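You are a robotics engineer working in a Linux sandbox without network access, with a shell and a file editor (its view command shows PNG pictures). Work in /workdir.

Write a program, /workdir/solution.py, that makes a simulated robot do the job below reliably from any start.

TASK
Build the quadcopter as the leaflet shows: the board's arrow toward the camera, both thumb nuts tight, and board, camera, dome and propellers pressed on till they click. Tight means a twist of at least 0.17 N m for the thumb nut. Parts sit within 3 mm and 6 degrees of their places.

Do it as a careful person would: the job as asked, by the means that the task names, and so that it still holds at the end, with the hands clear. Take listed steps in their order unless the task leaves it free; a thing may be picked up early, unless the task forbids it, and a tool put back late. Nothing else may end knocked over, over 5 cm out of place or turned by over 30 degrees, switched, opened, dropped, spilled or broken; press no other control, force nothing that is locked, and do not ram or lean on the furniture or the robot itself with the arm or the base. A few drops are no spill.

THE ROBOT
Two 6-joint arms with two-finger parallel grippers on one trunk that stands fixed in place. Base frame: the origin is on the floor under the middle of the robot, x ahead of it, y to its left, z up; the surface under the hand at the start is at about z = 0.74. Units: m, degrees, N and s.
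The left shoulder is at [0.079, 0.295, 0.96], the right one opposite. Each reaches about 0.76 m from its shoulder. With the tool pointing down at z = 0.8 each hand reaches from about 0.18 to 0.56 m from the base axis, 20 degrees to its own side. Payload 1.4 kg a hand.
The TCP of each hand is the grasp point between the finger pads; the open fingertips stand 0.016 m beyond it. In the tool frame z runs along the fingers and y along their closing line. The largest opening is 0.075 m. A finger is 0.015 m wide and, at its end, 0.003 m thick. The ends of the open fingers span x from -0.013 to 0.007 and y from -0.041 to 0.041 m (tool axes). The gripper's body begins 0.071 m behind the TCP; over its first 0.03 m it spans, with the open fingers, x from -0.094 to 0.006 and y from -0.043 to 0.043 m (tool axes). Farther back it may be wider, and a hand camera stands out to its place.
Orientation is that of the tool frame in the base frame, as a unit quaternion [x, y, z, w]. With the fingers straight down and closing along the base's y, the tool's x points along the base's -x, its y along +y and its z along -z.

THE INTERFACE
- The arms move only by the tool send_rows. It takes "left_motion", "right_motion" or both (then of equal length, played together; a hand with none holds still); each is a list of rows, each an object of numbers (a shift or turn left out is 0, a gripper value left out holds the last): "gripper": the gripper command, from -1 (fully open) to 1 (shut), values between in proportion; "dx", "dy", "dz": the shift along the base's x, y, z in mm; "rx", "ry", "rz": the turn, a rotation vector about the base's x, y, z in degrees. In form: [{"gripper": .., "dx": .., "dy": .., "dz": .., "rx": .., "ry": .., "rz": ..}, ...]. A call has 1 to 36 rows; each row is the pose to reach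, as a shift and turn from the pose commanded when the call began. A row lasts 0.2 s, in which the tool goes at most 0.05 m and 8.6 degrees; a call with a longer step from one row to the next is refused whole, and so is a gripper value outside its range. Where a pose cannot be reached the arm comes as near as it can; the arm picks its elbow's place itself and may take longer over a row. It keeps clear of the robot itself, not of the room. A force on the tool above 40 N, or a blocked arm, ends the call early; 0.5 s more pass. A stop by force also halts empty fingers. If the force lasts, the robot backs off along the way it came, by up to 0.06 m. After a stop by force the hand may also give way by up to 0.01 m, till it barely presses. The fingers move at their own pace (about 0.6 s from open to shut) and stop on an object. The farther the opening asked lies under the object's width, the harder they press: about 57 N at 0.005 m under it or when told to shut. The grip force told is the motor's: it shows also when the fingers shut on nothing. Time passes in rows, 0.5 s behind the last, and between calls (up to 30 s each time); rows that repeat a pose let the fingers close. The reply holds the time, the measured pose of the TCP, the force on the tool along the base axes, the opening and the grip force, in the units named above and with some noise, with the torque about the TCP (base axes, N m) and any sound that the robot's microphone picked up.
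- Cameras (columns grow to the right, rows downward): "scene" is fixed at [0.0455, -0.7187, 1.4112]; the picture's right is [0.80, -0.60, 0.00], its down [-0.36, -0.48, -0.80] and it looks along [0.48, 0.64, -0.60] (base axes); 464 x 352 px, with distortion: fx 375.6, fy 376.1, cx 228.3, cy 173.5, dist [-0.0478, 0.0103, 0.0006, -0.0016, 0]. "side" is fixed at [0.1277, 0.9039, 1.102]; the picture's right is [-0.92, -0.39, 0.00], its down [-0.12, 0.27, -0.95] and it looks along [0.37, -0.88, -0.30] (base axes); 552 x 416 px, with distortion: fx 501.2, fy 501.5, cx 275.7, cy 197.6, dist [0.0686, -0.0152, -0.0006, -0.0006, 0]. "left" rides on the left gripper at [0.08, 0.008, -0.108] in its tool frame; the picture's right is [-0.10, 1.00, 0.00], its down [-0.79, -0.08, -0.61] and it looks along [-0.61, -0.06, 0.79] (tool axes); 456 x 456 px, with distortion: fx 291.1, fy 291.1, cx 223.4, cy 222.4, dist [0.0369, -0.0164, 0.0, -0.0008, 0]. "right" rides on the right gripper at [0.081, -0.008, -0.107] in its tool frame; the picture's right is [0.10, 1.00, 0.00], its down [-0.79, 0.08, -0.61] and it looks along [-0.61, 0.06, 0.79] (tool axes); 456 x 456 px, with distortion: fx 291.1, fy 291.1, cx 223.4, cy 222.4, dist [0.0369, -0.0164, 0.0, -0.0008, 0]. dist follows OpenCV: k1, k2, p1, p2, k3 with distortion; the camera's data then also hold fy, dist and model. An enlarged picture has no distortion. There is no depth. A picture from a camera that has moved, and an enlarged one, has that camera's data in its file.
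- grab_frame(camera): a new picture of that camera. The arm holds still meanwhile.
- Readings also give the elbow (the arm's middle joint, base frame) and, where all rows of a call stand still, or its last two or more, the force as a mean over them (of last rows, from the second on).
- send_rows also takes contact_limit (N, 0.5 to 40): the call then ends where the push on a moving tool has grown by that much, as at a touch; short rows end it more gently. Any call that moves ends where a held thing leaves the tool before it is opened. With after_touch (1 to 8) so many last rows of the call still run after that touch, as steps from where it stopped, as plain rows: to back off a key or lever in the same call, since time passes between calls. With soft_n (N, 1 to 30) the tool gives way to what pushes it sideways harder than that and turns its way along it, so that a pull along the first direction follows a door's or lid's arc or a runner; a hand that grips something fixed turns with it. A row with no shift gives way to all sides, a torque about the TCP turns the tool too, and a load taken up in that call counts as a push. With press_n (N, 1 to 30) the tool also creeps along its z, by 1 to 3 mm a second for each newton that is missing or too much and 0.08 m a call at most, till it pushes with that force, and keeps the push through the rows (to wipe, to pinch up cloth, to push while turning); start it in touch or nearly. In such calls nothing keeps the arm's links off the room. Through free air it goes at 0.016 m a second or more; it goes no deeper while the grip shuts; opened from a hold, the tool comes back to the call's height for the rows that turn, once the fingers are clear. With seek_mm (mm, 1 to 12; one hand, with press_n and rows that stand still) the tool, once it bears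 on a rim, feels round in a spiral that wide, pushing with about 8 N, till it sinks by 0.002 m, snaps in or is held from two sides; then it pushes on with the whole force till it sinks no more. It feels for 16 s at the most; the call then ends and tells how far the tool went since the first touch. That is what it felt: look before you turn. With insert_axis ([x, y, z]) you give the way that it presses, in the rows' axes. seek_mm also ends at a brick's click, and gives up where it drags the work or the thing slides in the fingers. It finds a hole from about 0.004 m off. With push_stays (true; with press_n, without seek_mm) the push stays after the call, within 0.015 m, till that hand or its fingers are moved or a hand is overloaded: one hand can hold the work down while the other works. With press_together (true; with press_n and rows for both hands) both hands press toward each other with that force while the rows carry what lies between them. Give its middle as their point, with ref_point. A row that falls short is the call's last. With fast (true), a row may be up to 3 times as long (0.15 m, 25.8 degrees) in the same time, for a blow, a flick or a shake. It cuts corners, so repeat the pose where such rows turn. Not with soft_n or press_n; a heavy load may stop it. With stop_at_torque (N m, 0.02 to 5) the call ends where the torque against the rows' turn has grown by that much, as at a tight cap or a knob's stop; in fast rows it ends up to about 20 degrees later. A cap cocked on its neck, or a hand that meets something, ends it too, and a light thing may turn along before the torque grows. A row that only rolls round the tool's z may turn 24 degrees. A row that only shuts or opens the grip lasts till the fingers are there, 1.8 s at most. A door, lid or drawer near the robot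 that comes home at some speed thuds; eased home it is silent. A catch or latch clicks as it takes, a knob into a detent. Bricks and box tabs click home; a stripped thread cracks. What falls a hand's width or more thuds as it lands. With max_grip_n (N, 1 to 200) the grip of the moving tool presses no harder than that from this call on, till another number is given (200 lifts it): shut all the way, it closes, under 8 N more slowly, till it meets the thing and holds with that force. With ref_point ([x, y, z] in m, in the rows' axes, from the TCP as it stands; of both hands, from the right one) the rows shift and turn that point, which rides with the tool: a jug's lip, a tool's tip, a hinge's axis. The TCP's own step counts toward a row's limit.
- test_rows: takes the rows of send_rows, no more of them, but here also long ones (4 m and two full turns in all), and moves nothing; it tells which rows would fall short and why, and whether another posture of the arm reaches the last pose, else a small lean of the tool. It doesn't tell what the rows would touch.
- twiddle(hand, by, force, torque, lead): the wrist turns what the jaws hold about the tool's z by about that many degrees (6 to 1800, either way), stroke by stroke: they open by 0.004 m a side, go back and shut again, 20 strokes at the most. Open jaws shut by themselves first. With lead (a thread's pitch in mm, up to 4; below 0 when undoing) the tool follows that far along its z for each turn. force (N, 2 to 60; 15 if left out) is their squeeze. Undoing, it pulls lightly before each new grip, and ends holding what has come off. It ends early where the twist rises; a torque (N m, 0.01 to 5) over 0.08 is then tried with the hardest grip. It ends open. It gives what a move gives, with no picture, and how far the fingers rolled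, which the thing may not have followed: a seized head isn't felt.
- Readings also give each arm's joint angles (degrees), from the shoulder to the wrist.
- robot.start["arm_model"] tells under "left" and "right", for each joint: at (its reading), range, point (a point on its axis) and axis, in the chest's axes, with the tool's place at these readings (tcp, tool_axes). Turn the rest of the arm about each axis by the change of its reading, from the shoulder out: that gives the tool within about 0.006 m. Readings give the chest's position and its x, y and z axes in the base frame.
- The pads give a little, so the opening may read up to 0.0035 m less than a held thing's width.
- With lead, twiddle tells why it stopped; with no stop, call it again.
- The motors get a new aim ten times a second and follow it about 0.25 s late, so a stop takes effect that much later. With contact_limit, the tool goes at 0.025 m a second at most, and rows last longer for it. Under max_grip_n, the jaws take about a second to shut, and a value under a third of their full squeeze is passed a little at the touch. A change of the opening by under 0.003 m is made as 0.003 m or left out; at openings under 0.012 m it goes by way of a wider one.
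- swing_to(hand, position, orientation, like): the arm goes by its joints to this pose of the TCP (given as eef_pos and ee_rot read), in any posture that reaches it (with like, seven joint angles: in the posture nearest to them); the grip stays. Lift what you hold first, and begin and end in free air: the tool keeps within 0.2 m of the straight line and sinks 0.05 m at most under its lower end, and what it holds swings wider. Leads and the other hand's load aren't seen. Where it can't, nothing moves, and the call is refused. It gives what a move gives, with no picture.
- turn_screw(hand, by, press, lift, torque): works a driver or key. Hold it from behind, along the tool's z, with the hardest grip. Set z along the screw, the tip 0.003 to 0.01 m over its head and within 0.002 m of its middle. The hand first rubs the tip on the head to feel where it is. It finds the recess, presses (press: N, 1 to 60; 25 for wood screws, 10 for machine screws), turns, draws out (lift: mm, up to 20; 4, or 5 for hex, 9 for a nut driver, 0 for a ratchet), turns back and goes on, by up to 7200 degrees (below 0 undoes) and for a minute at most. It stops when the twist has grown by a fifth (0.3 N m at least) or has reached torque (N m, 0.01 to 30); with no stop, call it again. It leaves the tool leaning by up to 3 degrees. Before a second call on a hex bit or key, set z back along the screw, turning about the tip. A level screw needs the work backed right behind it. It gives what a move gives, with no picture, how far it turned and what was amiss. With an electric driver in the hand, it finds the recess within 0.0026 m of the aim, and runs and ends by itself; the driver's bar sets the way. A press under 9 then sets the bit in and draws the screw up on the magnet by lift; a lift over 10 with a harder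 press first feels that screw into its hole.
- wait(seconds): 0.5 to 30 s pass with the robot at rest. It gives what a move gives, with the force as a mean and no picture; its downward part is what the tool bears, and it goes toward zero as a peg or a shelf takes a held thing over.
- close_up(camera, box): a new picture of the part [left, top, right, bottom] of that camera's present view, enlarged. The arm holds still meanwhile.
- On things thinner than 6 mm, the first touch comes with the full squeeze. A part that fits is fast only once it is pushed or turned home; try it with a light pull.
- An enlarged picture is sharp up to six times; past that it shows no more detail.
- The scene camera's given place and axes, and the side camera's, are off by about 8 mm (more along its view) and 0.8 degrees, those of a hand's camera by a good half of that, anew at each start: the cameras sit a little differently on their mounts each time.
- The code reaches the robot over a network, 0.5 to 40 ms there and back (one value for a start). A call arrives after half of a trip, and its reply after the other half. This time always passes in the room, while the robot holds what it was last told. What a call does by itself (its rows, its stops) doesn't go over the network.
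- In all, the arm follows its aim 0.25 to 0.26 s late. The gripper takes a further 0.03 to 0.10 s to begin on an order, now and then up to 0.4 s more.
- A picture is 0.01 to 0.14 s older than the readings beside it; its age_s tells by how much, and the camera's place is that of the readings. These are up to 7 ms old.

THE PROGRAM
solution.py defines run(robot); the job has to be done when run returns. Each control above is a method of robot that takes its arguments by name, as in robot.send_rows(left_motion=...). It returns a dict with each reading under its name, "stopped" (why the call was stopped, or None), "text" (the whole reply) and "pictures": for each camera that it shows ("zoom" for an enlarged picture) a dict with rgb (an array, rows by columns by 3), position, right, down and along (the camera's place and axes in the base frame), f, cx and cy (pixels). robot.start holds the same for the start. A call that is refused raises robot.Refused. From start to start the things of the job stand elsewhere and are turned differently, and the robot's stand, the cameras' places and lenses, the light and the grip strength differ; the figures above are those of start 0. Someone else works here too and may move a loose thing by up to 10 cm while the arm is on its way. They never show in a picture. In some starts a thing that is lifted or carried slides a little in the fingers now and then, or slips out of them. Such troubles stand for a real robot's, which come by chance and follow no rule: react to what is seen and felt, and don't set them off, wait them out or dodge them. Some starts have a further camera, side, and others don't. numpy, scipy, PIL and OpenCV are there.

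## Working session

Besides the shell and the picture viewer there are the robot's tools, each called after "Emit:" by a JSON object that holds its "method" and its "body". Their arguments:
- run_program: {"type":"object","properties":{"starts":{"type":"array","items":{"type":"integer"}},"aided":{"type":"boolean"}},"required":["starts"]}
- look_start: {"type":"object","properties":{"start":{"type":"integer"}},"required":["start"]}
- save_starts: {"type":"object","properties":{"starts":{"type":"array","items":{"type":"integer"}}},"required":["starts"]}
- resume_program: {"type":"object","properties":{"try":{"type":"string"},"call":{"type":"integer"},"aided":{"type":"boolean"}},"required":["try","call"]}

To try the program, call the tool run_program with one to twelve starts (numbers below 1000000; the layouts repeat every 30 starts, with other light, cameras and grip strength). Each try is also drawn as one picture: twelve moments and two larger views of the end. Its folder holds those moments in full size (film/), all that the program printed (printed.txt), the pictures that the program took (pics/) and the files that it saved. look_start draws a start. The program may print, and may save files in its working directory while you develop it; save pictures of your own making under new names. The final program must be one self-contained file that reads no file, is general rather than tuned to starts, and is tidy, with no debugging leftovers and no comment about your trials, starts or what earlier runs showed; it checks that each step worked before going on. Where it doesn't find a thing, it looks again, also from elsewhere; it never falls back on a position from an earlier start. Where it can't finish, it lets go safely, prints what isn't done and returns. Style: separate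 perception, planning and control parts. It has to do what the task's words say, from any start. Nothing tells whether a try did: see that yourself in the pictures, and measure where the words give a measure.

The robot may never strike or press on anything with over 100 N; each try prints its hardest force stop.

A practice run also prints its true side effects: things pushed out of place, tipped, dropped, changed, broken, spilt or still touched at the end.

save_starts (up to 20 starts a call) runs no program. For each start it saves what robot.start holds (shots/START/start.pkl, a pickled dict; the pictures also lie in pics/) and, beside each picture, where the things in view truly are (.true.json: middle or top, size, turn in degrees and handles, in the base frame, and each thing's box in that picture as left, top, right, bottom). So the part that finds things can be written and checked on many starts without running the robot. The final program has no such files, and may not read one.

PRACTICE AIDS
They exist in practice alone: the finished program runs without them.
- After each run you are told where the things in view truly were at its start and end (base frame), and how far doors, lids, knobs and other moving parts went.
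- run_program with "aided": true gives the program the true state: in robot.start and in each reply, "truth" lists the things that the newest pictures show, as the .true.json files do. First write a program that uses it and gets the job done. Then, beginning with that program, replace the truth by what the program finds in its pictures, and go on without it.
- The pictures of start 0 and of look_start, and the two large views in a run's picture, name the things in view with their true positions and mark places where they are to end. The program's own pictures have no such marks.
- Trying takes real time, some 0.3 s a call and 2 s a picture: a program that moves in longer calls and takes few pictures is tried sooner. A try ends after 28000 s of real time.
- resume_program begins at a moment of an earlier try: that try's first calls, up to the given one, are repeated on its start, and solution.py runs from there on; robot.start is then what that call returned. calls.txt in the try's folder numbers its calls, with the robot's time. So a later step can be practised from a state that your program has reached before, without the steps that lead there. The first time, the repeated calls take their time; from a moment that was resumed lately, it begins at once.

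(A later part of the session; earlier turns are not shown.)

```bash
cd /workdir && cat src/j_job.py
```

```text
# ======================================================================================
# Control: moving over the table, searching, and moving parts about
# ======================================================================================

# Where a hand looks from (x, y to its own side, z, heading to its own side, tilt); the first is where it rests.
STATIONS = [(0.27, 0.42, 0.97, 15, 0), (0.28, 0.12, 0.97, -15, 0), (0.46, 0.16, 0.94, -15, 8),
            (0.47, 0.4, 0.94, 10, 8), (0.33, 0.2, 0.93, -95, 0), (0.56, 0.28, 0.93, 0, 22), (0.55, 0.1, 0.93, -20, 25),
            (0.4, 0.3, 0.95, 0, 0)]
# The height over the table above which nothing of the kit stands.
CARRY = 0.085


class Setback(Exception):
    """A step went wrong; it may be tried again."""


def station(hand, index):
    """The pose of a station, drawn in as far as the arm's reach asks."""
    x, y, z, heading, tilt = STATIONS[index]
    poses = [aimed((x - back, y * hand.side, z), heading * hand.side, tilt) for back in np.arange(0, 0.08, 0.01)]
    return next((T for T in poses if hand.gauge.margin(T) > 8), max(poses, key=hand.gauge.margin))


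class Handler:
    """Brings the hands to places, looks for parts, picks them up and sets them down."""

    def __init__(self, robot):
        self.hands = [Hand(robot, name) for name in HANDS]
        self.scene, self.planner = Scene(self.hands), None

    def other(self, hand):
        return self.hands[1] if hand is self.hands[0] else self.hands[0]

    @staticmethod
    def lowest(hand, T):
        """The height over the table of the lowest point of the gripper or of what it holds, with the tool at T."""
        load = [] if hand.held is None else [apply(hand.held.local, hand.held.model.corners)]
        return apply(T, np.vstack([GRIPPER_POINTS + GRIPPER_SLIDES * hand.opening, *load]))[:, 2].min() - TABLE

    def above(self, hand, T, height=CARRY):
        return raised(T, max(0.0, height - self.lowest(hand, T)))

    @staticmethod
    def go(hand, goal, **options):
        if not hand.line(goal, **options):
            raise Setback(f'the {hand.name} hand was stopped')

    def go_exactly(self, hand, goal):
        """Goes slowly to a pose, and makes up for what the hand then falls short of it or overshoots."""
        aim = goal
        for attempt in range(5):
            self.go(hand, aim, step=0.012, free=attempt == 0)
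            miss = goal[:3, 3] - hand.T[:3, 3]
            log('take error', twist_of(inv(goal) @ hand.T) / U)
            if length(miss) < 2.3 * MM:
                return
            aim = pose(None, np.clip(0.6 * miss, -3 * MM, 3 * MM)) @ aim
        if length(miss) > 5 * MM:
            raise Setback(f'something is in the way of the {hand.name} hand')

    def rise(self, hand):
        if self.lowest(hand, hand.T) < CARRY - 0.01:
            self.go(hand, self.above(hand, hand.T), free=False)

    def travel(self, hand, goal, opening=None):
        """Rises, if need be, and goes over everything to a pose."""
        self.rise(hand)
        hand.get_in_step()
        if not hand.follow([self.above(hand, T) for T in hand.sweep(self.above(hand, goal))], opening=opening):
            raise Setback(f'the {hand.name} hand was stopped on its way')

    def rest(self, hand):
        if length(hand.T[:2, 3] - station(hand, 0)[:2, 3]) > 0.03:
            self.travel(hand, station(hand, 0), None if hand.held else WIDE)

    def look_from(self, hand, T):
        self.rest(self.other(hand))
        self.travel(hand, T, WIDE)
        self.scene.look(hand)

    def survey(self):
        """Calibrates both cameras and looks over the table."""
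        for hand in self.hands:
            self.rest(self.other(hand))
            for index in (2, 7, 3):
                self.travel(hand, station(hand, index), WIDE)
                if self.scene.calibrate(hand):
                    break
            for index in (2, 6, 1, 4, 0, 3, 5):
                self.look_from(hand, station(hand, index))
        for part in self.scene.parts:
            if part.state == 'unseen':
                self.search(part)
        self.scene.map_table()
        self.planner = Planner(self.scene)

    def viewpoints(self, spot):
        """Hands and their poses that show a spot from various sides."""
        for swing, hand in itertools.product((0, 50, -50), sorted(self.hands, key=lambda h: -h.side * spot[1])):
            heading = math.degrees(math.atan2(*(spot - hand.linkage.foot)[1::-1])) + swing
            poses = (aimed(spot, heading, tilt) @ place(0.022, 0, -0.175) for tilt in range(0, 50, 10))
            yield from itertools.islice(((hand, T) for T in poses if hand.gauge.margin(T) > 6), 1)

    def search(self, part):
        """Looks for a missing part where it seemed to show, where it was last, and then everywhere."""
        def missing():
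            return len(self.scene.those('unseen', part.kind, part.colour))

        before, visited = missing(), []
        views = [] if part.local is None else list(itertools.islice(self.viewpoints(part.middle), 3))
        views += [(hand, station(hand, index)) for hand in self.hands for index in (2, 6, 5, 3, 7, 1, 4, 0)]
        while views and missing() >= before:
            spot = self.scene.hint(part, visited)
            if spot is not None and len(visited) < 6:
                visited.append(spot)
                views[:0] = itertools.islice(self.viewpoints(spot), 2)
            self.look_from(*views.pop(0))
        part.sought = missing() >= before

    def approach(self, move, opening):
        """Comes down to a part, looking again on the way."""
        hand, part, planned = move.hand, move.part, move.part.T
        self.rest(self.other(hand))
        self.travel(hand, planned @ move.tool, opening)
        self.scene.look(hand)
        if part.root.state == 'unseen' or not self.scene.inspect(hand, part):
            raise Setback(f'the {part} is not where it was')
        if length(part.T[:3, 3] - planned[:3, 3]) > 0.012 or not self.planner.can_take(move):
            raise Setback(f'the {part} does not lie as planned')
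        top = apply(part.T, part.model.corners)[:, 2].max() - TABLE
        self.go(hand, self.above(hand, part.T @ move.tool, top + 0.008))
        if not self.scene.inspect(hand, part):
            raise Setback(f'the {part} is not where it was')
        self.go_exactly(hand, part.T @ move.tool)

    def rake(self, move):
        """Draws a part nearer with the shut fingertips, and looks whether it came along."""
        hand, part = move.hand, move.part
        self.approach(move, 0)
        before, start = part.T, raised(part.T @ move.tool, -3 * MM)
        part.state, part.local = 'unseen', move.goal
        self.go(hand, start, free=False)
        self.go(hand, pose(None, move.stroke) @ start, step=0.005, free=False)
        self.go(hand, pose(None, -0.005 * unit(move.stroke)) @ raised(hand.T, 0.012), free=False)
        self.search(part)
        log('RAKED', part, part.state, before[:2, 3] * 100, yaw_of(before), part.T[:2, 3] * 100, yaw_of(part.T), move.goal[:2, 3] * 100, yaw_of(move.goal))
        if length(part.T[:3, 3] - before[:3, 3]) < 8 * MM:
            raise Setback(f'the {part} did not come along')

    def grip(self, move):
        """Shuts the fingers on a part, and checks by their opening that they have it."""
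        hand, part = move.hand, move.part
        self.approach(move, move.width + 2 * TAKE_GAP)
        hand.set_opening(0)
        log('gripped', part, hand.opening / MM, move.width / MM)
        if not -0.005 < hand.opening - move.width < 0.003:
            hand.set_opening(move.width + 2 * TAKE_GAP)
            self.scene.belief.doubt(part.root, 5, 5)
            raise Setback(f'the fingers missed the {part}')

    def take(self, move):
        hand, part = move.hand, move.part
        self.grip(move)
        local = inv(hand.T) @ part.T
        local[1, 3] -= (local @ move.tool)[1, 3]
        part.state, part.parent, part.local = 'held', hand, local
        hand.held, hand.taken, hand.width = part, local, hand.opening
        self.go(hand, self.above(hand, hand.T))
        self.check_held(hand)

    def check_held(self, hand, target=None):
        """Sees how the part lies in the fingers, and where the target is."""
        if not hand.holding or not self.scene.inspect_held(hand):
            raise Setback(f'the {hand.held} is not held as it should be')
        if target is not None and not self.scene.inspect_target(hand, target):
            raise Setback(f'the {target} is not where it was')

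    def let_go(self, hand, parent=None):
        part, T = hand.held, hand.held.T
        hand.set_opening(hand.opening + 2 * LEAVE_GAP + 2 * MM)
        hand.held, part.parent, part.state = None, parent, 'mounted' if parent else 'loose'
        part.local = place(*T[:2, 3], TABLE, yaw_of(T)) if parent is None else inv(parent.T) @ T
        self.scene.belief.forget(part, 2, 3)

    def bring(self, move, goal):
        """Carries the held part over a goal, and checks that there still is room."""
        hand = move.hand
        self.rest(self.other(hand))
        self.travel(hand, goal() @ move.tool)
        self.scene.look(hand)
        self.check_held(hand)
        if self.scene.hub.state == 'unseen' or not self.planner.can_leave(move, goal()):
            raise Setback(f'there is no room for the {move.part}')

    def set_down(self, move):
        hand = move.hand
        self.bring(move, lambda: move.goal)
        T = move.goal @ move.tool
        self.go(hand, raised(T, 0.01 - self.lowest(hand, T)))
        self.check_held(hand)
        self.go(hand, raised(T, -0.001 - self.lowest(hand, T)), step=0.005, free=False)
        log('DOWN', self.lowest(hand, hand.T) / MM)
        if self.lowest(hand, hand.T) > 6 * MM:
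            raise Setback(f'something lies under the {move.part}')
        self.let_go(hand)
        self.rise(hand)
        self.scene.look(hand)


# ======================================================================================
# Control: building
# ======================================================================================

# The twist beyond that of the running nut at which it counts as tight (N m); the margin is for the reading's noise.
TIGHT = 0.25
# The pushes that are tried in turn until a part clicks (N).
PUSHES, SHOVE = (15, 23, 30), 33
MOST_SETBACKS = 30


def on_nut(nut, heading):
    """The tool pose for turning a nut on its stud."""
    return aimed(nut.T[:3, 3] + (0, 0, 21.5 * MM), heading) @ place(2 * MM)


class Builder(Handler):
    """Fills the leaflet's seats in their order."""

    def __init__(self, robot):
        super().__init__(robot)
        self.steps = leaflet(self.scene.hub)
        self.running = {hand: [0.08] for hand in self.hands}
        self.troubles = (Setback, robot.Refused)

    def mount(self, move):
        """Puts the held part into its seat, clicks it home if it is of that kind, and checks it there."""
        hand, part, seat = move.hand, move.part, move.seat
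        seat.local = seat.local @ inv(seat.T) @ move.goal
        self.bring(move, lambda: seat.T)
        self.check_held(hand, seat.parent)
        self.lower(hand, seat, seat.entry + 0.02)
        self.scene.look(hand)
        self.check_held(hand, seat.parent)
        hand.clicked = False
        self.insert(hand, seat)
        try:
            if part.kind in CLICKING:
                self.press_home(hand, seat)
        finally:
            self.let_go(hand, seat.parent)
            seat.part, seat.done = part, hand.clicked if part.kind in CLICKING else part.kind != 'nut'
            part.local = raised(seat.local, 0 if seat.done else seat.rest)
            self.scene.belief.forget(part, 0.7, 1.5)
            self.scene.belief.doubt(self.scene.hub, 1, 1)
        self.go(hand, raised(hand.T, 0.035), free=False)
        self.verify(hand, seat)

    def lower(self, hand, seat, height, step=0.02, free=True, aside=(0, 0)):
        """Brings the held part to a height over its seat, and a little aside; gives the height that it reached."""
        self.go(hand, pose(None, (*aside, height)) @ seat.T @ inv(hand.held.local), step=step, free=free)
        return hand.held.T[2, 3] - seat.T[2, 3]

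    def insert(self, hand, seat):
        """Lets the held part down into its fit with light touches.

        Whenever it meets a rim it tries anew, allowing for how far it has landed off so far, and in a widening spiral.
        """
        part, height, inside, misses = hand.held, seat.entry, seat.rest + 1.6 * MM, []
        for attempt in range(14):
            radius, angle = (0.5 + 0.08 * attempt) * MM * (attempt > 2), 2.4 * attempt
            aside = radius * np.array([math.cos(angle), math.sin(angle)]) - np.sum(misses, axis=0) / (attempt + 0.7)
            height = self.lower(hand, seat, height + 4 * MM, 0.01, attempt == 0, aside)
            self.check_held(hand, seat.parent)
            log('HOVER', part, twist_of(inv(seat.T) @ part.T) / U, aside / MM)
            while height > inside:
                aim = max(height - 10 * MM, seat.rest - 2.5 * MM)
                height = self.lower(hand, seat, aim, 0.004, False, aside * (height > seat.entry - 2 * MM))
                log('TAP', aim / MM, twist_of(inv(seat.T) @ part.T) / U)
                if height > aim + 3 * MM:
                    break
            self.scene.belief.doubt(self.scene.hub, 0.5, 0.5)
            self.check_held(hand, seat.parent)
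            *miss, height = part.T[:3, 3] - seat.T[:3, 3]
            log('SEEN', part, twist_of(inv(seat.T) @ part.T) / U)
            if height <= inside:
                return
            misses.append(np.clip(miss - aside, -4 * MM, 4 * MM))
            self.lower(hand, seat, height + 12 * MM, free=False)
        hand.refused = True
        raise Setback(f'the {part} does not go in')

    def press_home(self, hand, seat):
        """Pushes ever harder until it clicks. The camera's socket overhangs, so there the hub is held down."""
        holder = self.other(hand) if seat.kind == 'camera' else None
        if holder:
            self.hold_down(holder)
        for force in PUSHES:
            if not hand.clicked:
                hand.press(force)
                log('PRESS', force, hand.clicked, hand.reply[hand.name + '_mean force'], twist_of(inv(seat.T) @ hand.held.T) / U if hand.held else '')
        hand.ease()
        if not hand.clicked:
            hand.shove(SHOVE)
            log('SHOVE', hand.clicked, twist_of(inv(seat.T) @ hand.held.T) / U if hand.held else '')
        if holder:
            holder.ease()
            self.go(holder, raised(holder.T @ place(z=-0.09), 0.02), free=False)

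    def push_home(self, seat):
        """Pushes on a part that lies in its seat without having clicked, this time with the shut fingertips."""
        part, move = seat.part, self.planner.pushing(seat.part)
        if move is None:
            raise Setback(f'the {part} cannot be pushed')
        hand = move.hand
        self.rest(self.other(hand))
        self.travel(hand, part.T @ move.tool, 0)
        for height in (0.02, 0.003):
            self.scene.look(hand)
            if part.root.state == 'unseen' or not self.scene.inspect(hand, part.root):
                raise Setback(f'the {part} is not where it was')
            self.go(hand, raised(part.T @ move.tool, height), step=0.012)
        hand.clicked = False
        self.press_home(hand, seat)
        self.go(hand, raised(hand.T, 0.035), free=False)
        hand.set_opening(WIDE)
        self.scene.look(hand)
        off = self.scene.misfit(hand, part, seat.local)
        if not hand.clicked and (off is None or off[2] > seat.rest / 2):
            self.unseat(seat, off)
        seat.done, part.local = True, seat.local

    def unseat(self, seat, off):
        """Gives up a part that lies off its seat by a twist, or is not seen there, so that it is fetched anew."""
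        part = seat.part
        part.local = seat.T if off is None else seat.T @ twist(off)
        part.state, part.parent, seat.part, seat.done = 'unseen' if off is None else 'loose', None, None, False
        self.scene.belief.forget(part, 3, 3)
        raise Setback(f'the {part} is not home in its seat')

    def hold_down(self, hand):
        """Presses the shut fingertips on the hub, across from the camera's socket."""
        hub, local = self.scene.hub, holding_down(hand)
        self.travel(hand, raised(hub.T @ local @ place(z=-0.09), 0.02), 0)
        self.scene.look(hand)
        self.go(hand, raised(hub.T @ local @ place(z=-0.015), 0.015))
        self.scene.look(hand)
        self.go(hand, raised(hub.T @ local, 0.003), step=0.01)
        hand.press(4)
        log('HOLD', twist_of(inv(hub.T @ local) @ hand.T) / U)

    def verify(self, hand, seat):
        """Looks whether a part is in its seat; if it is not, it counts as loose or as missing again."""
        part, hub, views = seat.part, self.scene.hub, self.viewpoints(seat.T[:3, 3])
        self.scene.look(hand)
        off = self.scene.misfit(hand, part, seat.local)
        for hand, T in itertools.islice(views, 2):
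            if off is None or not seat.is_filled(off):
                self.scene.belief.doubt(hub, 3, 3)
                self.look_from(hand, T)
                off = self.scene.misfit(hand, part, seat.local)
        if hub.state != 'unseen' and (off is None or not (seat.is_filled(off) or seat.kind in CLICKING and seat.done)):
            self.unseat(seat, off)

    def tighten(self, seat):
        """Runs a nut down its stud, stroke by stroke, while the other hand holds the frame by a far motor."""
        nut, hub = seat.part, self.scene.hub
        hand = self.hands[0] if seat.T[1, 3] > hub.T[1, 3] else self.hands[1]
        hold = self.planner.steadying(self.other(hand), nut.T[:3, 3])
        if hold is None or hand.gauge.margin(on_nut(nut, 0)) < 4:
            raise Setback('the frame cannot be held while the nut is turned')
        log('HOLDER', hold.cost, hold.part.T[:2, 3], 180 - tilt_of(hold.tool), yaw_of(hold.part.T @ hold.tool @ pose(DOWN)))
        self.grip(hold)
        headings = [heading for heading in range(180, -181, -5) if hand.gauge.margin(on_nut(nut, heading)) > 3]
        self.travel(hand, on_nut(nut, headings[0]), NUT_OPENING)
        self.scene.belief.doubt(hub, 1.5, 1)
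        self.scene.look(hand)
        self.go(hand, raised(on_nut(nut, headings[0]), 0.025))
        for _ in range(18):
            self.scene.belief.doubt(hub, 1, 0.7)
            self.scene.look(hand)
            off = self.scene.misfit(hand, nut, seat.local)
            if off is None or not seat.is_filled(off):
                break
            nut.local = raised(seat.local, max(off[2], 0))
            if self.stroke(hand, nut, headings[0], headings[-1], off[2]):
                seat.done = bool(off[2] < 2 * MM)
                break
        self.go(hand, raised(hand.T, 0.035), free=False)
        hold.hand.set_opening(hold.width + 2 * TAKE_GAP)
        self.rise(hold.hand)
        self.scene.belief.doubt(hub, 3, 2)
        self.verify(hand, seat)
        if not seat.done:
            raise Setback('the nut is not tight')

    def stroke(self, hand, nut, first, last, height):
        """Turns a nut that is at a height over its seat from one heading toward another; true once it is tight."""
        def swing(start, end, free):
            headings = np.linspace(start, end, math.ceil(abs(end - start) / 8) + 1)[1:]
            if not hand.follow([on_nut(nut, heading) for heading in headings], free=free):
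                raise Setback('the hand was stopped on the nut')

        if length(hand.T[:3, 3] - on_nut(nut, first)[:3, 3]) > 2 * MM:
            self.go(hand, on_nut(nut, first), step=0.012)
        hand.set_opening(0)
        heading, running, excess = first, np.median(self.running[hand]), [0, 0, 0]
        while heading > last and np.mean(excess[-3:]) < TIGHT:
            step = 110 if height > 2.5 * MM else 8 if max(excess[-2:]) > 0.1 or heading == first else 24
            swing(heading, max(heading - step, last), False)
            heading = max(heading - step, last)
            if hand.opening < 0.02:
                raise Setback('the nut slipped out of the fingers')
            excess.append(hand.torque - running)
            if height > 1.5 * MM:
                self.running[hand].append(hand.torque)
            log('TURN', heading, running, excess[-1], hand.opening / MM, twist_of(inv(on_nut(nut, heading)) @ hand.T) / U)
        hand.set_opening(NUT_OPENING)
        if np.mean(excess[-3:]) >= TIGHT:
            return True
        swing(heading, first, True)
        return False

    def carry_out(self, move):
        """Makes a move; it stays among the planner's failures unless it comes to its end."""
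        self.planner.failures.append(move)
        if move.stroke is not None:
            self.rake(move)
        else:
            if not move.hand.held:
                self.take(move)
            self.mount(move) if move.seat else self.set_down(move)
        self.planner.failures.pop()

    def left_to_do(self):
        return [[seat for seat in step if not seat.done] for step in self.steps if not all(s.done for s in step)]

    def advance(self):
        """Does the next thing that the job needs."""
        scene, planner, seats = self.scene, self.planner, self.left_to_do()[0]
        carrier = next((hand for hand in self.hands if hand.held), None)
        wanted = [part for part in scene.those('unseen') if not part.sought or part is scene.hub
                  or any(str(seat) == str(part) and not scene.those('loose', seat.kind, seat.colour) for seat in seats)]
        placed = next((seat for seat in seats if seat.part), None)
        if wanted and not carrier:
            self.search(wanted[0])
            if wanted[0].sought:
                raise Setback(f'the {wanted[0]} is not to be found')
        elif placed and not carrier:
            self.tighten(placed) if placed.kind == 'nut' else self.push_home(placed)
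        else:
            move = planner.onward(carrier, seats) if carrier else planner.next_move(seats)
            if move is None:
                for part in scene.those('loose', seats[0].kind):
                    part.state = 'unseen'
                raise Setback(f'no way is found to go on with the {seats[0]}')
            log('MOVE', move.part, move.hand.name, move.cost, 'tilt', 180 - tilt_of(move.tool), move.part.T[:2, 3] * 100, move.goal[:2, 3] * 100, yaw_of(move.goal), 'seat' if move.seat else 'aside')
            self.carry_out(move)

    def recover(self):
        """Frees both hands from what they press on or hold still, and notes whether a part was lost."""
        for hand in self.hands:
            hand.ease()
            if hand.held and not hand.holding:
                part, hand.held = hand.held, None
                part.local, part.parent, part.state = place(*part.T[:2, 3], TABLE), None, 'unseen'
            elif hand.gripping and not hand.held:
                hand.set_opening(hand.opening + 2 * LEAVE_GAP)
        for hand in self.hands:
            if self.lowest(hand, hand.T) < CARRY - 0.01:
                hand.line(self.above(hand, hand.T), free=False)
        self.scene.belief.doubt(self.scene.hub, 3, 3)

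    def put_away(self, hand):
        """Lays down what a hand still holds, on a free place or else gently on what is below it."""
        try:
            move = self.planner.aside(hand.held)
            if move:
                self.set_down(move)
        except Setback:
            self.recover()
        if hand.held:
            hand.line(raised(hand.T, -self.lowest(hand, hand.T) - 0.003), free=False, contact_limit=8)
            self.let_go(hand)

    def build(self):
        """Goes on, and recovers from setbacks, until the job is done or there have been too many of them."""
        setbacks, shaken = 0, False
        while self.left_to_do() and setbacks < MOST_SETBACKS:
            try:
                if shaken:
                    shaken = False
                    self.recover()
                self.advance() if self.planner else self.survey()
            except self.troubles as trouble:
                print(f'Setback: {trouble}.')
                log('SETBACK', trouble)
                setbacks, shaken = setbacks + 1, True
            checkpoint(self, shaken)

    def finish(self):
        """Lets go of everything, takes the hands clear, and tells what is not done."""
        with contextlib.suppress(*self.troubles):
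            self.recover()
        for hand in self.hands:
            with contextlib.suppress(*self.troubles):
                if hand.held:
                    self.put_away(hand)
                self.rest(hand)
        for seat in sum(self.left_to_do(), []):
            print(f'Not done: the {seat}.')
```

```bash
cd /workdir && cat src/g_scene.py src/f_belief.py
```

```text
# ======================================================================================
# Perception: finding and following the parts
# ======================================================================================

HUES = ('red', 'orange', 'yellow', 'green', 'teal', 'blue', 'purple')
# What gives a part away: the pixels' class, their middle on the part and their radius (mm), and their least area (cm²).
TELLTALES = {'grey hub': ('dark', (0, 0, 10), 65, 45), 'black plate': ('dark', (0, 0, 8), 45, 25),
             'teal battery': ('teal', (0, 0, 25), 40, 7), 'red arm': ('red', (-20, 0, 18), 55, 6),
             'white arm': ('dark', (0, 0, 33), 16, 0.4), 'yellow guard': ('yellow', (16, 0, 10), 55, 3),
             'blue prop': ('blue', (0, 0, 7), 50, 2.5), 'orange prop': ('orange', (0, 0, 7), 50, 2.5),
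             'green board': ('green', (0, 0, 10), 22, 2.5), 'red camera': ('red', (0, 0, 18), 15, 1.3),
             'purple nut': ('purple', (0, 0, 18), 14, 1), 'white dome': ('faint', (0, 0, 8), 26, 0.8)}
# The map of the table: its cells' size and their middles, with rows along x and columns along y.
CELL = 4 * MM
GRID = np.stack(np.meshgrid(np.arange(0.1, 0.86, CELL), np.arange(-0.76, 0.76, CELL), [TABLE], indexing='ij'),
                axis=-1)[:, :, 0].astype(np.float32)
# The share of a model's edges that must show in a picture, to find a part and to follow one.
FOUND, FOLLOWED = 0.62, 0.5


def white_of(rgb):
    """The table top's colour, from a picture that is mostly of the table."""
    pixels = rgb[:300:3, ::3].reshape(-1, 3).astype(float)
    brightness = pixels.sum(axis=1)
    return np.median(pixels[brightness > np.percentile(brightness, 75)], axis=0)


def colour_masks(view):
    """Which pixels have each of the kit's hues, are dark, or look like the table: with faint edges, or plain."""
    features = view.smooth(0.8)
    chroma = np.linalg.norm(features[..., 1:], axis=2) / (features[..., 0] + 0.08)
    hues = unit((np.array([COLOURS[hue] for hue in HUES]) @ TO_FEATURE.T)[:, 1:])
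    nearest = np.argmax(features[..., 1:] @ hues.T, axis=2)
    masks = {hue: (nearest == k) & (chroma > 0.55) for k, hue in enumerate(HUES)}
    masks['dark'] = (chroma <= 0.55) & (features[..., 0] < 0.5)
    masks['table'] = (chroma < 0.16) & (features[..., 0] > 0.55)
    steepness = np.hypot(*(cv2.Sobel(view.smooth(1.2)[..., 0], cv2.CV_32F, a, 1 - a) / 8 for a in (0, 1)))
    masks['faint'] = (steepness > 0.014) & (cv2.erode(masks['table'].astype(np.uint8), np.ones((3, 3))) > 0)
    masks['plain'] = masks['table'] & (cv2.dilate((steepness > 0.018).astype(np.uint8), disc(4)) == 0)
    return masks


def disc(radius):
    return cv2.getStructuringElement(cv2.MORPH_ELLIPSE, (2 * radius + 1,) * 2)


def silhouette(view, bodies, grow=0):
    mask = np.zeros(view.size[::-1], np.uint8)
    for model, T in bodies:
        pixels = np.clip(view.pixels(apply(T, model.corners)), -5000, 5000).round().astype(np.int32)
        for hull in model.hulls(pixels):
            cv2.fillConvexPoly(mask, cv2.convexHull(hull), 1)
    return cv2.dilate(mask, disc(grow)) > 0


def frame_of(view, model, T):
    """The corners of the pixel box round a model."""
    pixels = view.pixels(apply(T, model.corners))
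    return pixels.min(axis=0), pixels.max(axis=0)


def colour_match(view, model, T, others):
    """The share of a model's visible surface that has about the colour it should have, and the share in view."""
    low, high = frame_of(view, model, T)
    xs, ys = (np.linspace(a, b, 28) for a, b in zip(low, high))
    pixels = np.stack(np.meshgrid(xs, ys), axis=-1).reshape(-1, 2)
    own = np.isfinite(model.cast(T, view.rays(pixels))[0])
    pixels = pixels[own & view.holds(pixels)]
    _, body, expected, _ = cast_all([(model, T), *others], view.rays(pixels))
    if np.sum(body == 0) < 5:
        return 0.0, 0.0
    column, row = pixels[body == 0].round().astype(int).T
    found, expected = view.smooth(0.8)[row, column], expected[body == 0]
    tints = [f[:, 1:] / (f[:, :1] + 0.15) for f in (found, expected)]
    alike = np.linalg.norm(tints[0] - tints[1], axis=1) < 0.25 + 0.5 * np.linalg.norm(tints[1], axis=1)
    ratio = (found[:, 0] + 0.1) / (expected[:, 0] + 0.1)
    return float(np.mean(alike & (ratio > 0.5) & (ratio < 1.9))), float(len(found) / own.sum())


def from_above(view, camera, masks, height):
    """Masks of a view laid on the map, as if all that they show were at one height over the table."""
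    seen = apply(inv(camera), GRID + (0, 0, height))
    pixels = np.where((np.linalg.norm(seen, axis=2) < 0.62)[..., None], view.pixels(seen), -9).astype(np.float32)
    return cv2.remap(np.dstack(masks).astype(np.float32), pixels, None, cv2.INTER_LINEAR)


class Scene:
    """Keeps track of the kit's parts through the pictures of the hand cameras."""

    def __init__(self, hands):
        self.hands = hands
        self.parts = [Part(kind, colour) for kind, colour, count in KIT for _ in range(count)]
        self.hub, self.belief = self.parts[0], Belief(hands, self.parts)
        self.glimpses, self.hints, self.bare = [], [], None

    def those(self, state=None, kind=None, colour=None):
        return [part for part in self.parts if state in (None, part.state) and kind in (None, part.kind)
                and colour in (None, part.colour)]

    def whole(self, part):
        """The model of a part with all that is mounted on it."""
        return part.model.joined([(p.model, inv(part.T) @ p.T) for p in self.parts if p.rides_on(part)])

    def calibrate(self, hand):
        """Finds the table's colour in a hand's camera, and where that camera truly sits, from the fingers in it."""
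        picture = hand.picture()
        hand.white = white_of(picture['rgb'])
        views = [View(picture, hand.white), View(hand.picture([88, 130, 368, 410]), hand.white)]
        fingers, told, carry = gripper_model(hand.opening), inv(hand.told_mount), adjoint(hand.told_mount)
        T = shift_into_place(views[0], fingers, told, [], 36)[0]
        fit = refine(views, fingers, T, carry @ spread(4, 0.3) @ carry.T, (), (12, 12, 6, 3), told)
        log('calibrate', hand.name, fit.score, twist_of(told @ inv(fit.T)) / U, hand.white)
        if fit.score > FOUND:
            hand.mount = inv(fit.T)
        return fit.score > FOUND

    def _around(self, hand, view, without=(), riders=False):
        """The gripper and the parts that may show in a view, as models with their poses in the camera."""
        bodies, to_camera = [(gripper_model(hand.opening), inv(hand.mount))], inv(hand.T @ hand.mount)
        bodies += [(gripper_model(other.opening), to_camera @ other.T) for other in self.hands
                   if other is not hand and length(other.T[:3, 3] - hand.T[:3, 3]) < 0.3]
        for part in self.parts:
            left_out = any(part is other or (riders and part.rides_on(other)) for other in without)
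            if part.state != 'unseen' and not left_out and not (part.rides_on(self.hub) and self.hub.state == 'unseen'):
                T = to_camera @ part.T
                low, high = frame_of(view, part.model, T)
                if T[2, 3] > 0.02 and np.all(high > 0) and np.all(low < view.size):
                    bodies.append((part.model, T))
        return bodies

    def _view(self, hand):
        hand.view = View(hand.picture(), hand.white)
        self.belief.note_move(hand)
        return hand.view

    def _zoom(self, hand, model, T, least=0.1):
        """An enlarged view, at least that many metres wide, of a model that is at T in a hand's camera."""
        low, high = (np.clip(corner, 0, hand.view.size) for corner in frame_of(hand.view, model, T))
        side = int(np.clip(max(*(high - low) + 24, least * hand.view.f / T[2, 3]), 76, hand.view.size.min()))
        left, top = np.clip((low + high - side) / 2, 0, hand.view.size - side).astype(int).tolist()
        view = View(hand.picture([left, top, left + side, top + side]), hand.white)
        self.belief.note_move(hand)
        return view

    def look(self, hand):
        """Takes a picture, follows the loose parts in it, and searches it for those that are missing."""
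        view = self._view(hand)
        eye = (hand.T @ hand.mount)[:3, 3]
        loose = sorted(self.those('loose'), key=lambda part: length(part.T[:3, 3] - eye))
        if not any([self._follow(hand, view, part) for part in loose]) and len(loose) > len(self.those('loose')) + 1:
            # When nothing is where it should be, the picture was taken while the arm still swayed.
            for part in loose:
                part.state = 'loose'
            return
        masks = colour_masks(view)
        for kind, colour, _ in KIT:
            for part in self.those('unseen', kind, colour):
                if not any(self._try(hand, view, part, spot) for spot in self._seeds(hand, view, part, masks)):
                    break
        if self.bare is None:
            self.glimpses.append((hand, hand.angles, masks['plain']))
        show(self, hand, view, 'look')

    def inspect(self, hand, part):
        """Looks closely at a loose or mounted part; true if it is about where it was thought to be."""
        view = self._zoom(hand, self.whole(part), self.belief.expect(hand, part)[0])
        found = self._follow(hand, view, part)
        show(self, hand, view, 'inspect')
        return found

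    def _follow(self, hand, view, part):
        """Fits a part near its expected place; one that is clearly not there counts as unseen again."""
        model, (T, covariance) = self.whole(part), self.belief.expect(hand, part)
        low, high = frame_of(view, model, T)
        if T[2, 3] < 0.02 or length(T[:3, 3]) > 0.6 or np.any(high < 0) or np.any(low > view.size):
            return False
        others, scale = self._around(hand, view, [part], riders=True), view.f / T[2, 3]
        share = colour_match(view, model, T, others)[1]
        if share < 0.2 and len(Outline(view, model, T, others)) < 100:
            return False
        reach = 3 * math.sqrt(np.linalg.eigvalsh(covariance[:3, :3])[-1]) * scale
        start = shift_into_place(view, model, T, others, reach)[0] if reach > 7 else T
        fit = refine([view], model, start, 2 * covariance, others, (8, 5, 3), T)
        log('follow', hand.name, part, share, reach, fit.score, fit.count, self.belief.surprise(hand, part, fit), twist_of(inv(T) @ fit.T) / U)
        if fit.count < 10:
            return False
        if fit.score < FOUND or self.belief.surprise(hand, part, fit) > 25:
            yaws = (-14, -7, 0, 7, 14) if part.period else (0,)
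            start = max((shift_into_place(view, model, T @ place(yaw=yaw), others, reach + 12 * MM * scale)
                         for yaw in yaws), key=lambda trial: trial[1])[0]
            moved = refine([view], model, start, covariance + spread((10, 10, 0.3), (0.3, 0.3, 10)), others, (10, 6, 3), T)
            log('moved?', moved.score, twist_of(inv(T) @ moved.T) / U)
            if (share > 0.4 or moved.count > 150) and moved.score > max(FOUND, fit.score + (0.05 if fit.score < FOUND else -0.03)):
                self.belief.doubt(part, 10, 10)
                fit = moved
        if fit.score > FOLLOWED and self.belief.surprise(hand, part, fit) < 40:
            self.belief.update(hand, part, fit)
            return True
        if part.state == 'loose' and share > 0.6 and length(T[:3, 3]) < 0.45:
            log('LOST', part)
            part.state = 'unseen'
        return False

    def _seeds(self, hand, view, part, masks):
        """Places on the table where pixels that no known thing explains suggest a part, the likeliest first."""
        name, point, radius, least = TELLTALES[str(part)]
        unexplained = ~silhouette(view, self._around(hand, view), 5 if name == 'faint' else 3)
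        layers = from_above(view, hand.T @ hand.mount, [masks[name] & unexplained, masks['table'] & unexplained,
                                                        unexplained], point[2] * MM)
        sigma = 0.6 * radius * MM / CELL
        area = cv2.GaussianBlur(layers[..., 0], (0, 0), sigma) * 2 * math.pi * (100 * sigma * CELL) ** 2
        round_about = cv2.blur(layers, (int(2 * (radius + 25) * MM / CELL),) * 2)
        peaks = ((area == cv2.dilate(area, np.ones((int(sigma) * 2 + 1,) * 2))) & (area > least)
                 & (round_about[..., 1] > 0.25 * round_about[..., 2]))
        return GRID[peaks][np.argsort(-area[peaks])] + (0, 0, point[2] * MM)

    def _try(self, hand, view, part, spot):
        """Tests whether a missing part stands at a spot, at any yaw, and confirms that in an enlarged picture."""
        others, camera, model = self._around(hand, view), hand.T @ hand.mount, self.whole(part)
        _, point, radius, _ = TELLTALES[str(part)]
        reach = (0.35 * radius + 9) * MM * view.f / apply(inv(camera), spot)[2]
        starts = (inv(camera) @ place(*spot, yaw) @ pose(None, -np.array(point) * MM)
                  for yaw in np.arange(0, part.period or 1, 15))
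        trials = sorted((shift_into_place(view, model, T, others[:1], reach) for T in starts), key=lambda t: -t[1])
        if trials[0][1] < 0.28:
            return False
        last, fits = part.local, []
        for T, _ in trials[:3]:
            part.local = place(*(camera @ T)[:2, 3], TABLE, yaw_of(camera @ T))
            self.belief.forget(part, 15, 10)
            prior, covariance = self.belief.expect(hand, part)
            fits.append((refine([view], model, T, covariance, others, (10, 6, 3), prior), part.local, prior, covariance))
        fit, part.local, prior, covariance = max(fits, key=lambda entry: entry[0].score)
        colour, share = colour_match(view, model, fit.T, others)
        log('try', hand.name, part, (camera @ fit.T)[:3, 3] * 100, yaw_of(camera @ fit.T), trials[0][1], fit.score, fit.count, colour, share)
        if fit.score > 0.66 and fit.count > 15 and colour > 0.4:
            self.hints.append((str(part), fit.score * min(fit.count, 100), part.middle))
        if fit.score > 0.56 and colour > 0.4 and share > (0.8 if part.colour == 'white' else 0.55):
            zoom = self._zoom(hand, model, fit.T)
            fit = refine([zoom], model, fit.T, covariance, others, (12, 8, 5, 3), prior)
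            log('confirm', part, fit.score, fit.count, colour_match(zoom, model, fit.T, others), self.belief.surprise(hand, part, fit))
            show(self, hand, zoom, 'confirm', [(model, fit.T)])
            if fit.score > (0.55 if part.kind == 'dome' else FOUND) and self.belief.surprise(hand, part, fit) < 25:
                part.state, part.sought = 'loose', False
                self.belief.update(hand, part, fit)
                return True
        part.local = last
        return False

    def hint(self, part, visited):
        """The likeliest spot, away from those visited, at which a part like this seemed to show; or None."""
        taken = visited + [other.middle for other in self.those(None, part.kind) if other.state != 'unseen']
        hints = [(weight, spot) for name, weight, spot in self.hints
                 if name == str(part) and all(length((spot - other)[:2]) > 0.035 for other in taken)]
        return max(hints, key=lambda hint: hint[0], default=(0, None))[1]

    def inspect_held(self, hand):
        """Fits the held part in the fingers; true if it is there."""
        part = hand.held
        model, T, taken = self.whole(part), inv(hand.mount) @ part.local, inv(hand.mount) @ hand.taken
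        view = hand.zoom = self._zoom(hand, model, T, 0.12)
        others = self._around(hand, view, [part], riders=True)
        fit = refine([view], model, T, spread((1, 1, 0.3), (1, 1, 3)), others, (12, 8, 5, 3), taken)
        free = refine([view], model, fit.T, spread(4, 6), others, (12, 8, 5, 3))
        if free.score < FOUND:
            start = shift_into_place(view, model, T, others, 10 * MM * view.f / T[2, 3])[0]
            free = max(free, refine([view], model, start, spread(6, 10), others, (24, 16, 10, 5, 3), T),
                       key=lambda f: f.score)
        log('held', part, fit.score, fit.count, twist_of(inv(taken) @ fit.T) / U, 'free', free.score, twist_of(inv(taken) @ free.T) / U)
        if free.score > max(FOLLOWED, fit.score + 0.06):
            fit, hand.taken = free, hand.mount @ free.T
        if fit.score > FOLLOWED:
            part.local = hand.mount @ fit.T
        show(self, hand, view, 'held')
        return fit.score > FOLLOWED

    def inspect_target(self, hand, part):
        """Follows what the held part is to go on, in the same picture or else in one of its own."""
        found = self._follow(hand, hand.zoom, part)
        show(self, hand, hand.zoom, 'held')
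        if not found:
            self.look(hand)
            found = part.root.state != 'unseen' and self.inspect(hand, part.root)
        return found

    def misfit(self, hand, part, seat):
        """How a mounted part lies off its seat, as a twist; None if it can't be made out."""
        T = self.belief.expect(hand, part)[0]
        view = self._zoom(hand, part.model, T, 0.12)
        self._follow(hand, view, self.hub)
        T = self.belief.expect(hand, part)[0]
        fit = refine([view], part.model, T, spread((0.7, 0.7, 3), (3, 3, 5)), self._around(hand, view, [part]), (16, 10, 5, 3))
        off = twist_of(inv(self.belief.expect(hand, part.parent)[0] @ seat) @ fit.T)
        log('misfit', part, fit.score, fit.count, off / U)
        show(self, hand, view, 'seat')
        return off if fit.score > FOLLOWED else None

    def map_table(self):
        """Finds the cells of the map with plain table top or a part in them, and with nothing else above."""
        votes, own = np.zeros((3, *GRID.shape[:2])), np.zeros(GRID.shape[:2], np.uint8)
        for hand, angles, plain in self.glimpses:
            camera = hand.gauge.truly(angles)[0] @ hand.mount
            bodies = [(part.model, inv(camera) @ part.T) for part in self.those('loose')]
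            bodies = [(gripper_model(WIDE), inv(hand.mount))] + [(model, T) for model, T in bodies if T[2, 3] > 0.1]
            vote = np.where(plain, 1, -1) * ~silhouette(hand.view, bodies, 9)
            votes += [from_above(hand.view, camera, [vote], height) for height in (0, 0.02, 0.04)]
        for part in self.those('loose'):
            cells = np.rint((apply(part.T, part.model.corners) - GRID[0, 0])[:, 1::-1] / CELL).astype(np.int32)
            cv2.fillConvexPoly(own, cv2.convexHull(cells), 1)
        bare = (votes[0] > 0.3) & np.all(votes > -0.3, axis=0) | cv2.dilate(own, disc(5)) & (votes[0] > -0.3) | own
        _, labels, stats, _ = cv2.connectedComponentsWithStats(1 - cv2.morphologyEx(bare, cv2.MORPH_CLOSE, disc(2)))
        bare = ((labels == 0) | (stats[labels, cv2.CC_STAT_AREA] < 60)).astype(np.uint8)
        _, labels, stats, _ = cv2.connectedComponentsWithStats(cv2.morphologyEx(bare, cv2.MORPH_OPEN, disc(6)))
        self.bare = labels == 1 + np.argmax(stats[1:, cv2.CC_STAT_AREA])
# ======================================================================================
# Perception: what is believed about the parts and the arms
# ======================================================================================

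SOLIDS = {'hub': hub_solids, 'camera': camera_solids, 'board': board_solids, 'arm': arm_solids, 'plate': plate_solids,
          'nut': nut_solids, 'guard': guard_solids, 'prop': prop_solids, 'battery': battery_solids, 'dome': dome_solids}
KIT = [('hub', 'grey', 1), ('plate', 'black', 1), ('battery', 'teal', 1), ('arm', 'red', 2), ('arm', 'white', 2),
       ('guard', 'yellow', 4), ('prop', 'blue', 2), ('prop', 'orange', 2), ('board', 'green', 1), ('camera', 'red', 1),
       ('nut', 'purple', 2), ('dome', 'white', 1)]
# The turn after which a part looks the same again; 0 for round ones.
PERIODS = {'plate': 180, 'battery': 180, 'prop': 180, 'nut': 0, 'dome': 0}


class Part:
    """A piece of the kit. It is 'unseen', 'loose' on the table, 'held' by a hand, or 'mounted' on another part."""

    def __init__(self, kind, colour):
        self.kind, self.colour, self.period = kind, colour, PERIODS.get(kind, 360)
        self.model = Model(SOLIDS[kind](colour))
        self.state, self.parent, self.local, self.sought = 'unseen', None, None, False

    def __str__(self):
        return f'{self.colour} {self.kind}'

    @property
    def T(self):
        return self.local if self.parent is None else self.parent.T @ self.local

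    @property
    def middle(self):
        return apply(self.T, (self.model.corners.min(axis=0) + self.model.corners.max(axis=0)) / 2)

    @property
    def root(self):
        return self.parent.root if isinstance(self.parent, Part) else self

    def rides_on(self, other):
        return self.parent is other or (isinstance(self.parent, Part) and self.parent.rides_on(other))


class Belief:
    """A Kalman filter over both arms' errors and over each part's shift and turn on what carries it."""

    def __init__(self, hands, parts):
        sizes = [len(Gauge.DOUBT)] * len(hands) + [3] * len(parts)
        ends = np.cumsum(sizes)
        self.span = {thing: np.arange(end - size, end) for thing, size, end in zip([*hands, *parts], sizes, ends)}
        self.P = np.diag(np.r_[np.tile(Gauge.DOUBT, len(hands)), np.zeros(3 * len(parts))] ** 2)
        self.last = {hand: hand.angles for hand in hands}

    def forget(self, part, shift_mm, turn_deg):
        """Drops what is known of a part's place, but for the given doubt."""
        self.P[self.span[part], :] = self.P[:, self.span[part]] = 0
        self.doubt(part, shift_mm, turn_deg)

    def doubt(self, part, shift_mm, turn_deg):
        span = self.span[part]
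        self.P[span, span] += np.array([shift_mm * MM, shift_mm * MM, turn_deg * DEG]) ** 2

    def note_move(self, hand):
        """Lets the passing part of an arm's error fade as its joints move."""
        travel = length(hand.angles - self.last[hand])
        if travel > 0.05:
            kept, play = 0.85 * math.exp(-travel / 20), self.span[hand][Gauge.PLAY]
            hand.gauge.error[Gauge.PLAY] *= kept
            self.P[play, :] *= kept
            self.P[:, play] *= kept
            self.P[play, play] += (1 - kept ** 2) * Gauge.DOUBT[Gauge.PLAY] ** 2
            self.P[self.span[hand], self.span[hand]] += (0.01 * Gauge.DOUBT) ** 2 * min(1.0, travel / 30)
            self.last[hand] = hand.angles

    def _slopes(self, hand, part):
        """A part's pose in a hand's camera, and its twist there for each entry of the state."""
        tool, arm = hand.gauge.truly(hand.angles)
        T, slopes, link = part.T, np.zeros((6, len(self.P))), part
        slopes[:, self.span[hand]] = -adjoint(inv(T) @ tool) @ arm
        while link is not None:
            slopes[:, self.span[link]] = adjoint(inv(T) @ link.T @ pose(link.local[:3, :3].T))[:, [0, 1, 5]]
            link = link.parent
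        return inv(tool @ hand.mount) @ T, slopes

    def expect(self, hand, part):
        """Where a hand's camera should see a part, and the covariance of that."""
        T, slopes = self._slopes(hand, part)
        return T, slopes @ self.P @ slopes.T + spread(0.3, 0.3)

    def _weigh(self, hand, part, fit):
        T, slopes = self._slopes(hand, part)
        covariance = np.linalg.inv(fit.information + np.linalg.inv(spread(100, 60)))
        miss = twist_of(inv(T) @ fit.T) + covariance @ fit.pull
        noise = 4 * covariance + spread(0.25, (0.4, 0.4, 0.3 if part.period else 180))
        return miss, slopes, slopes @ self.P @ slopes.T + noise

    def surprise(self, hand, part, fit):
        """The squared Mahalanobis distance of a fit from what was expected."""
        miss, _, total = self._weigh(hand, part, fit)
        return float(miss @ np.linalg.solve(total, miss))

    def update(self, hand, part, fit):
        miss, slopes, total = self._weigh(hand, part, fit)
        total = total * max(1.0, miss @ np.linalg.solve(total, miss) / 12)
        gain = np.linalg.solve(total, slopes @ self.P).T
        step, shrink = gain @ miss, gain @ slopes @ self.P
        self.P -= (shrink + shrink.T) / 2
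        for thing, span in self.span.items():
            if not isinstance(thing, Part):
                thing.gauge.error += step[span]
            elif thing.state in ('loose', 'mounted'):
                dx, dy, yaw = step[span]
                thing.local = pose(turn([0, 0, yaw]) @ thing.local[:3, :3], thing.local[:3, 3] + (dx, dy, 0))
```

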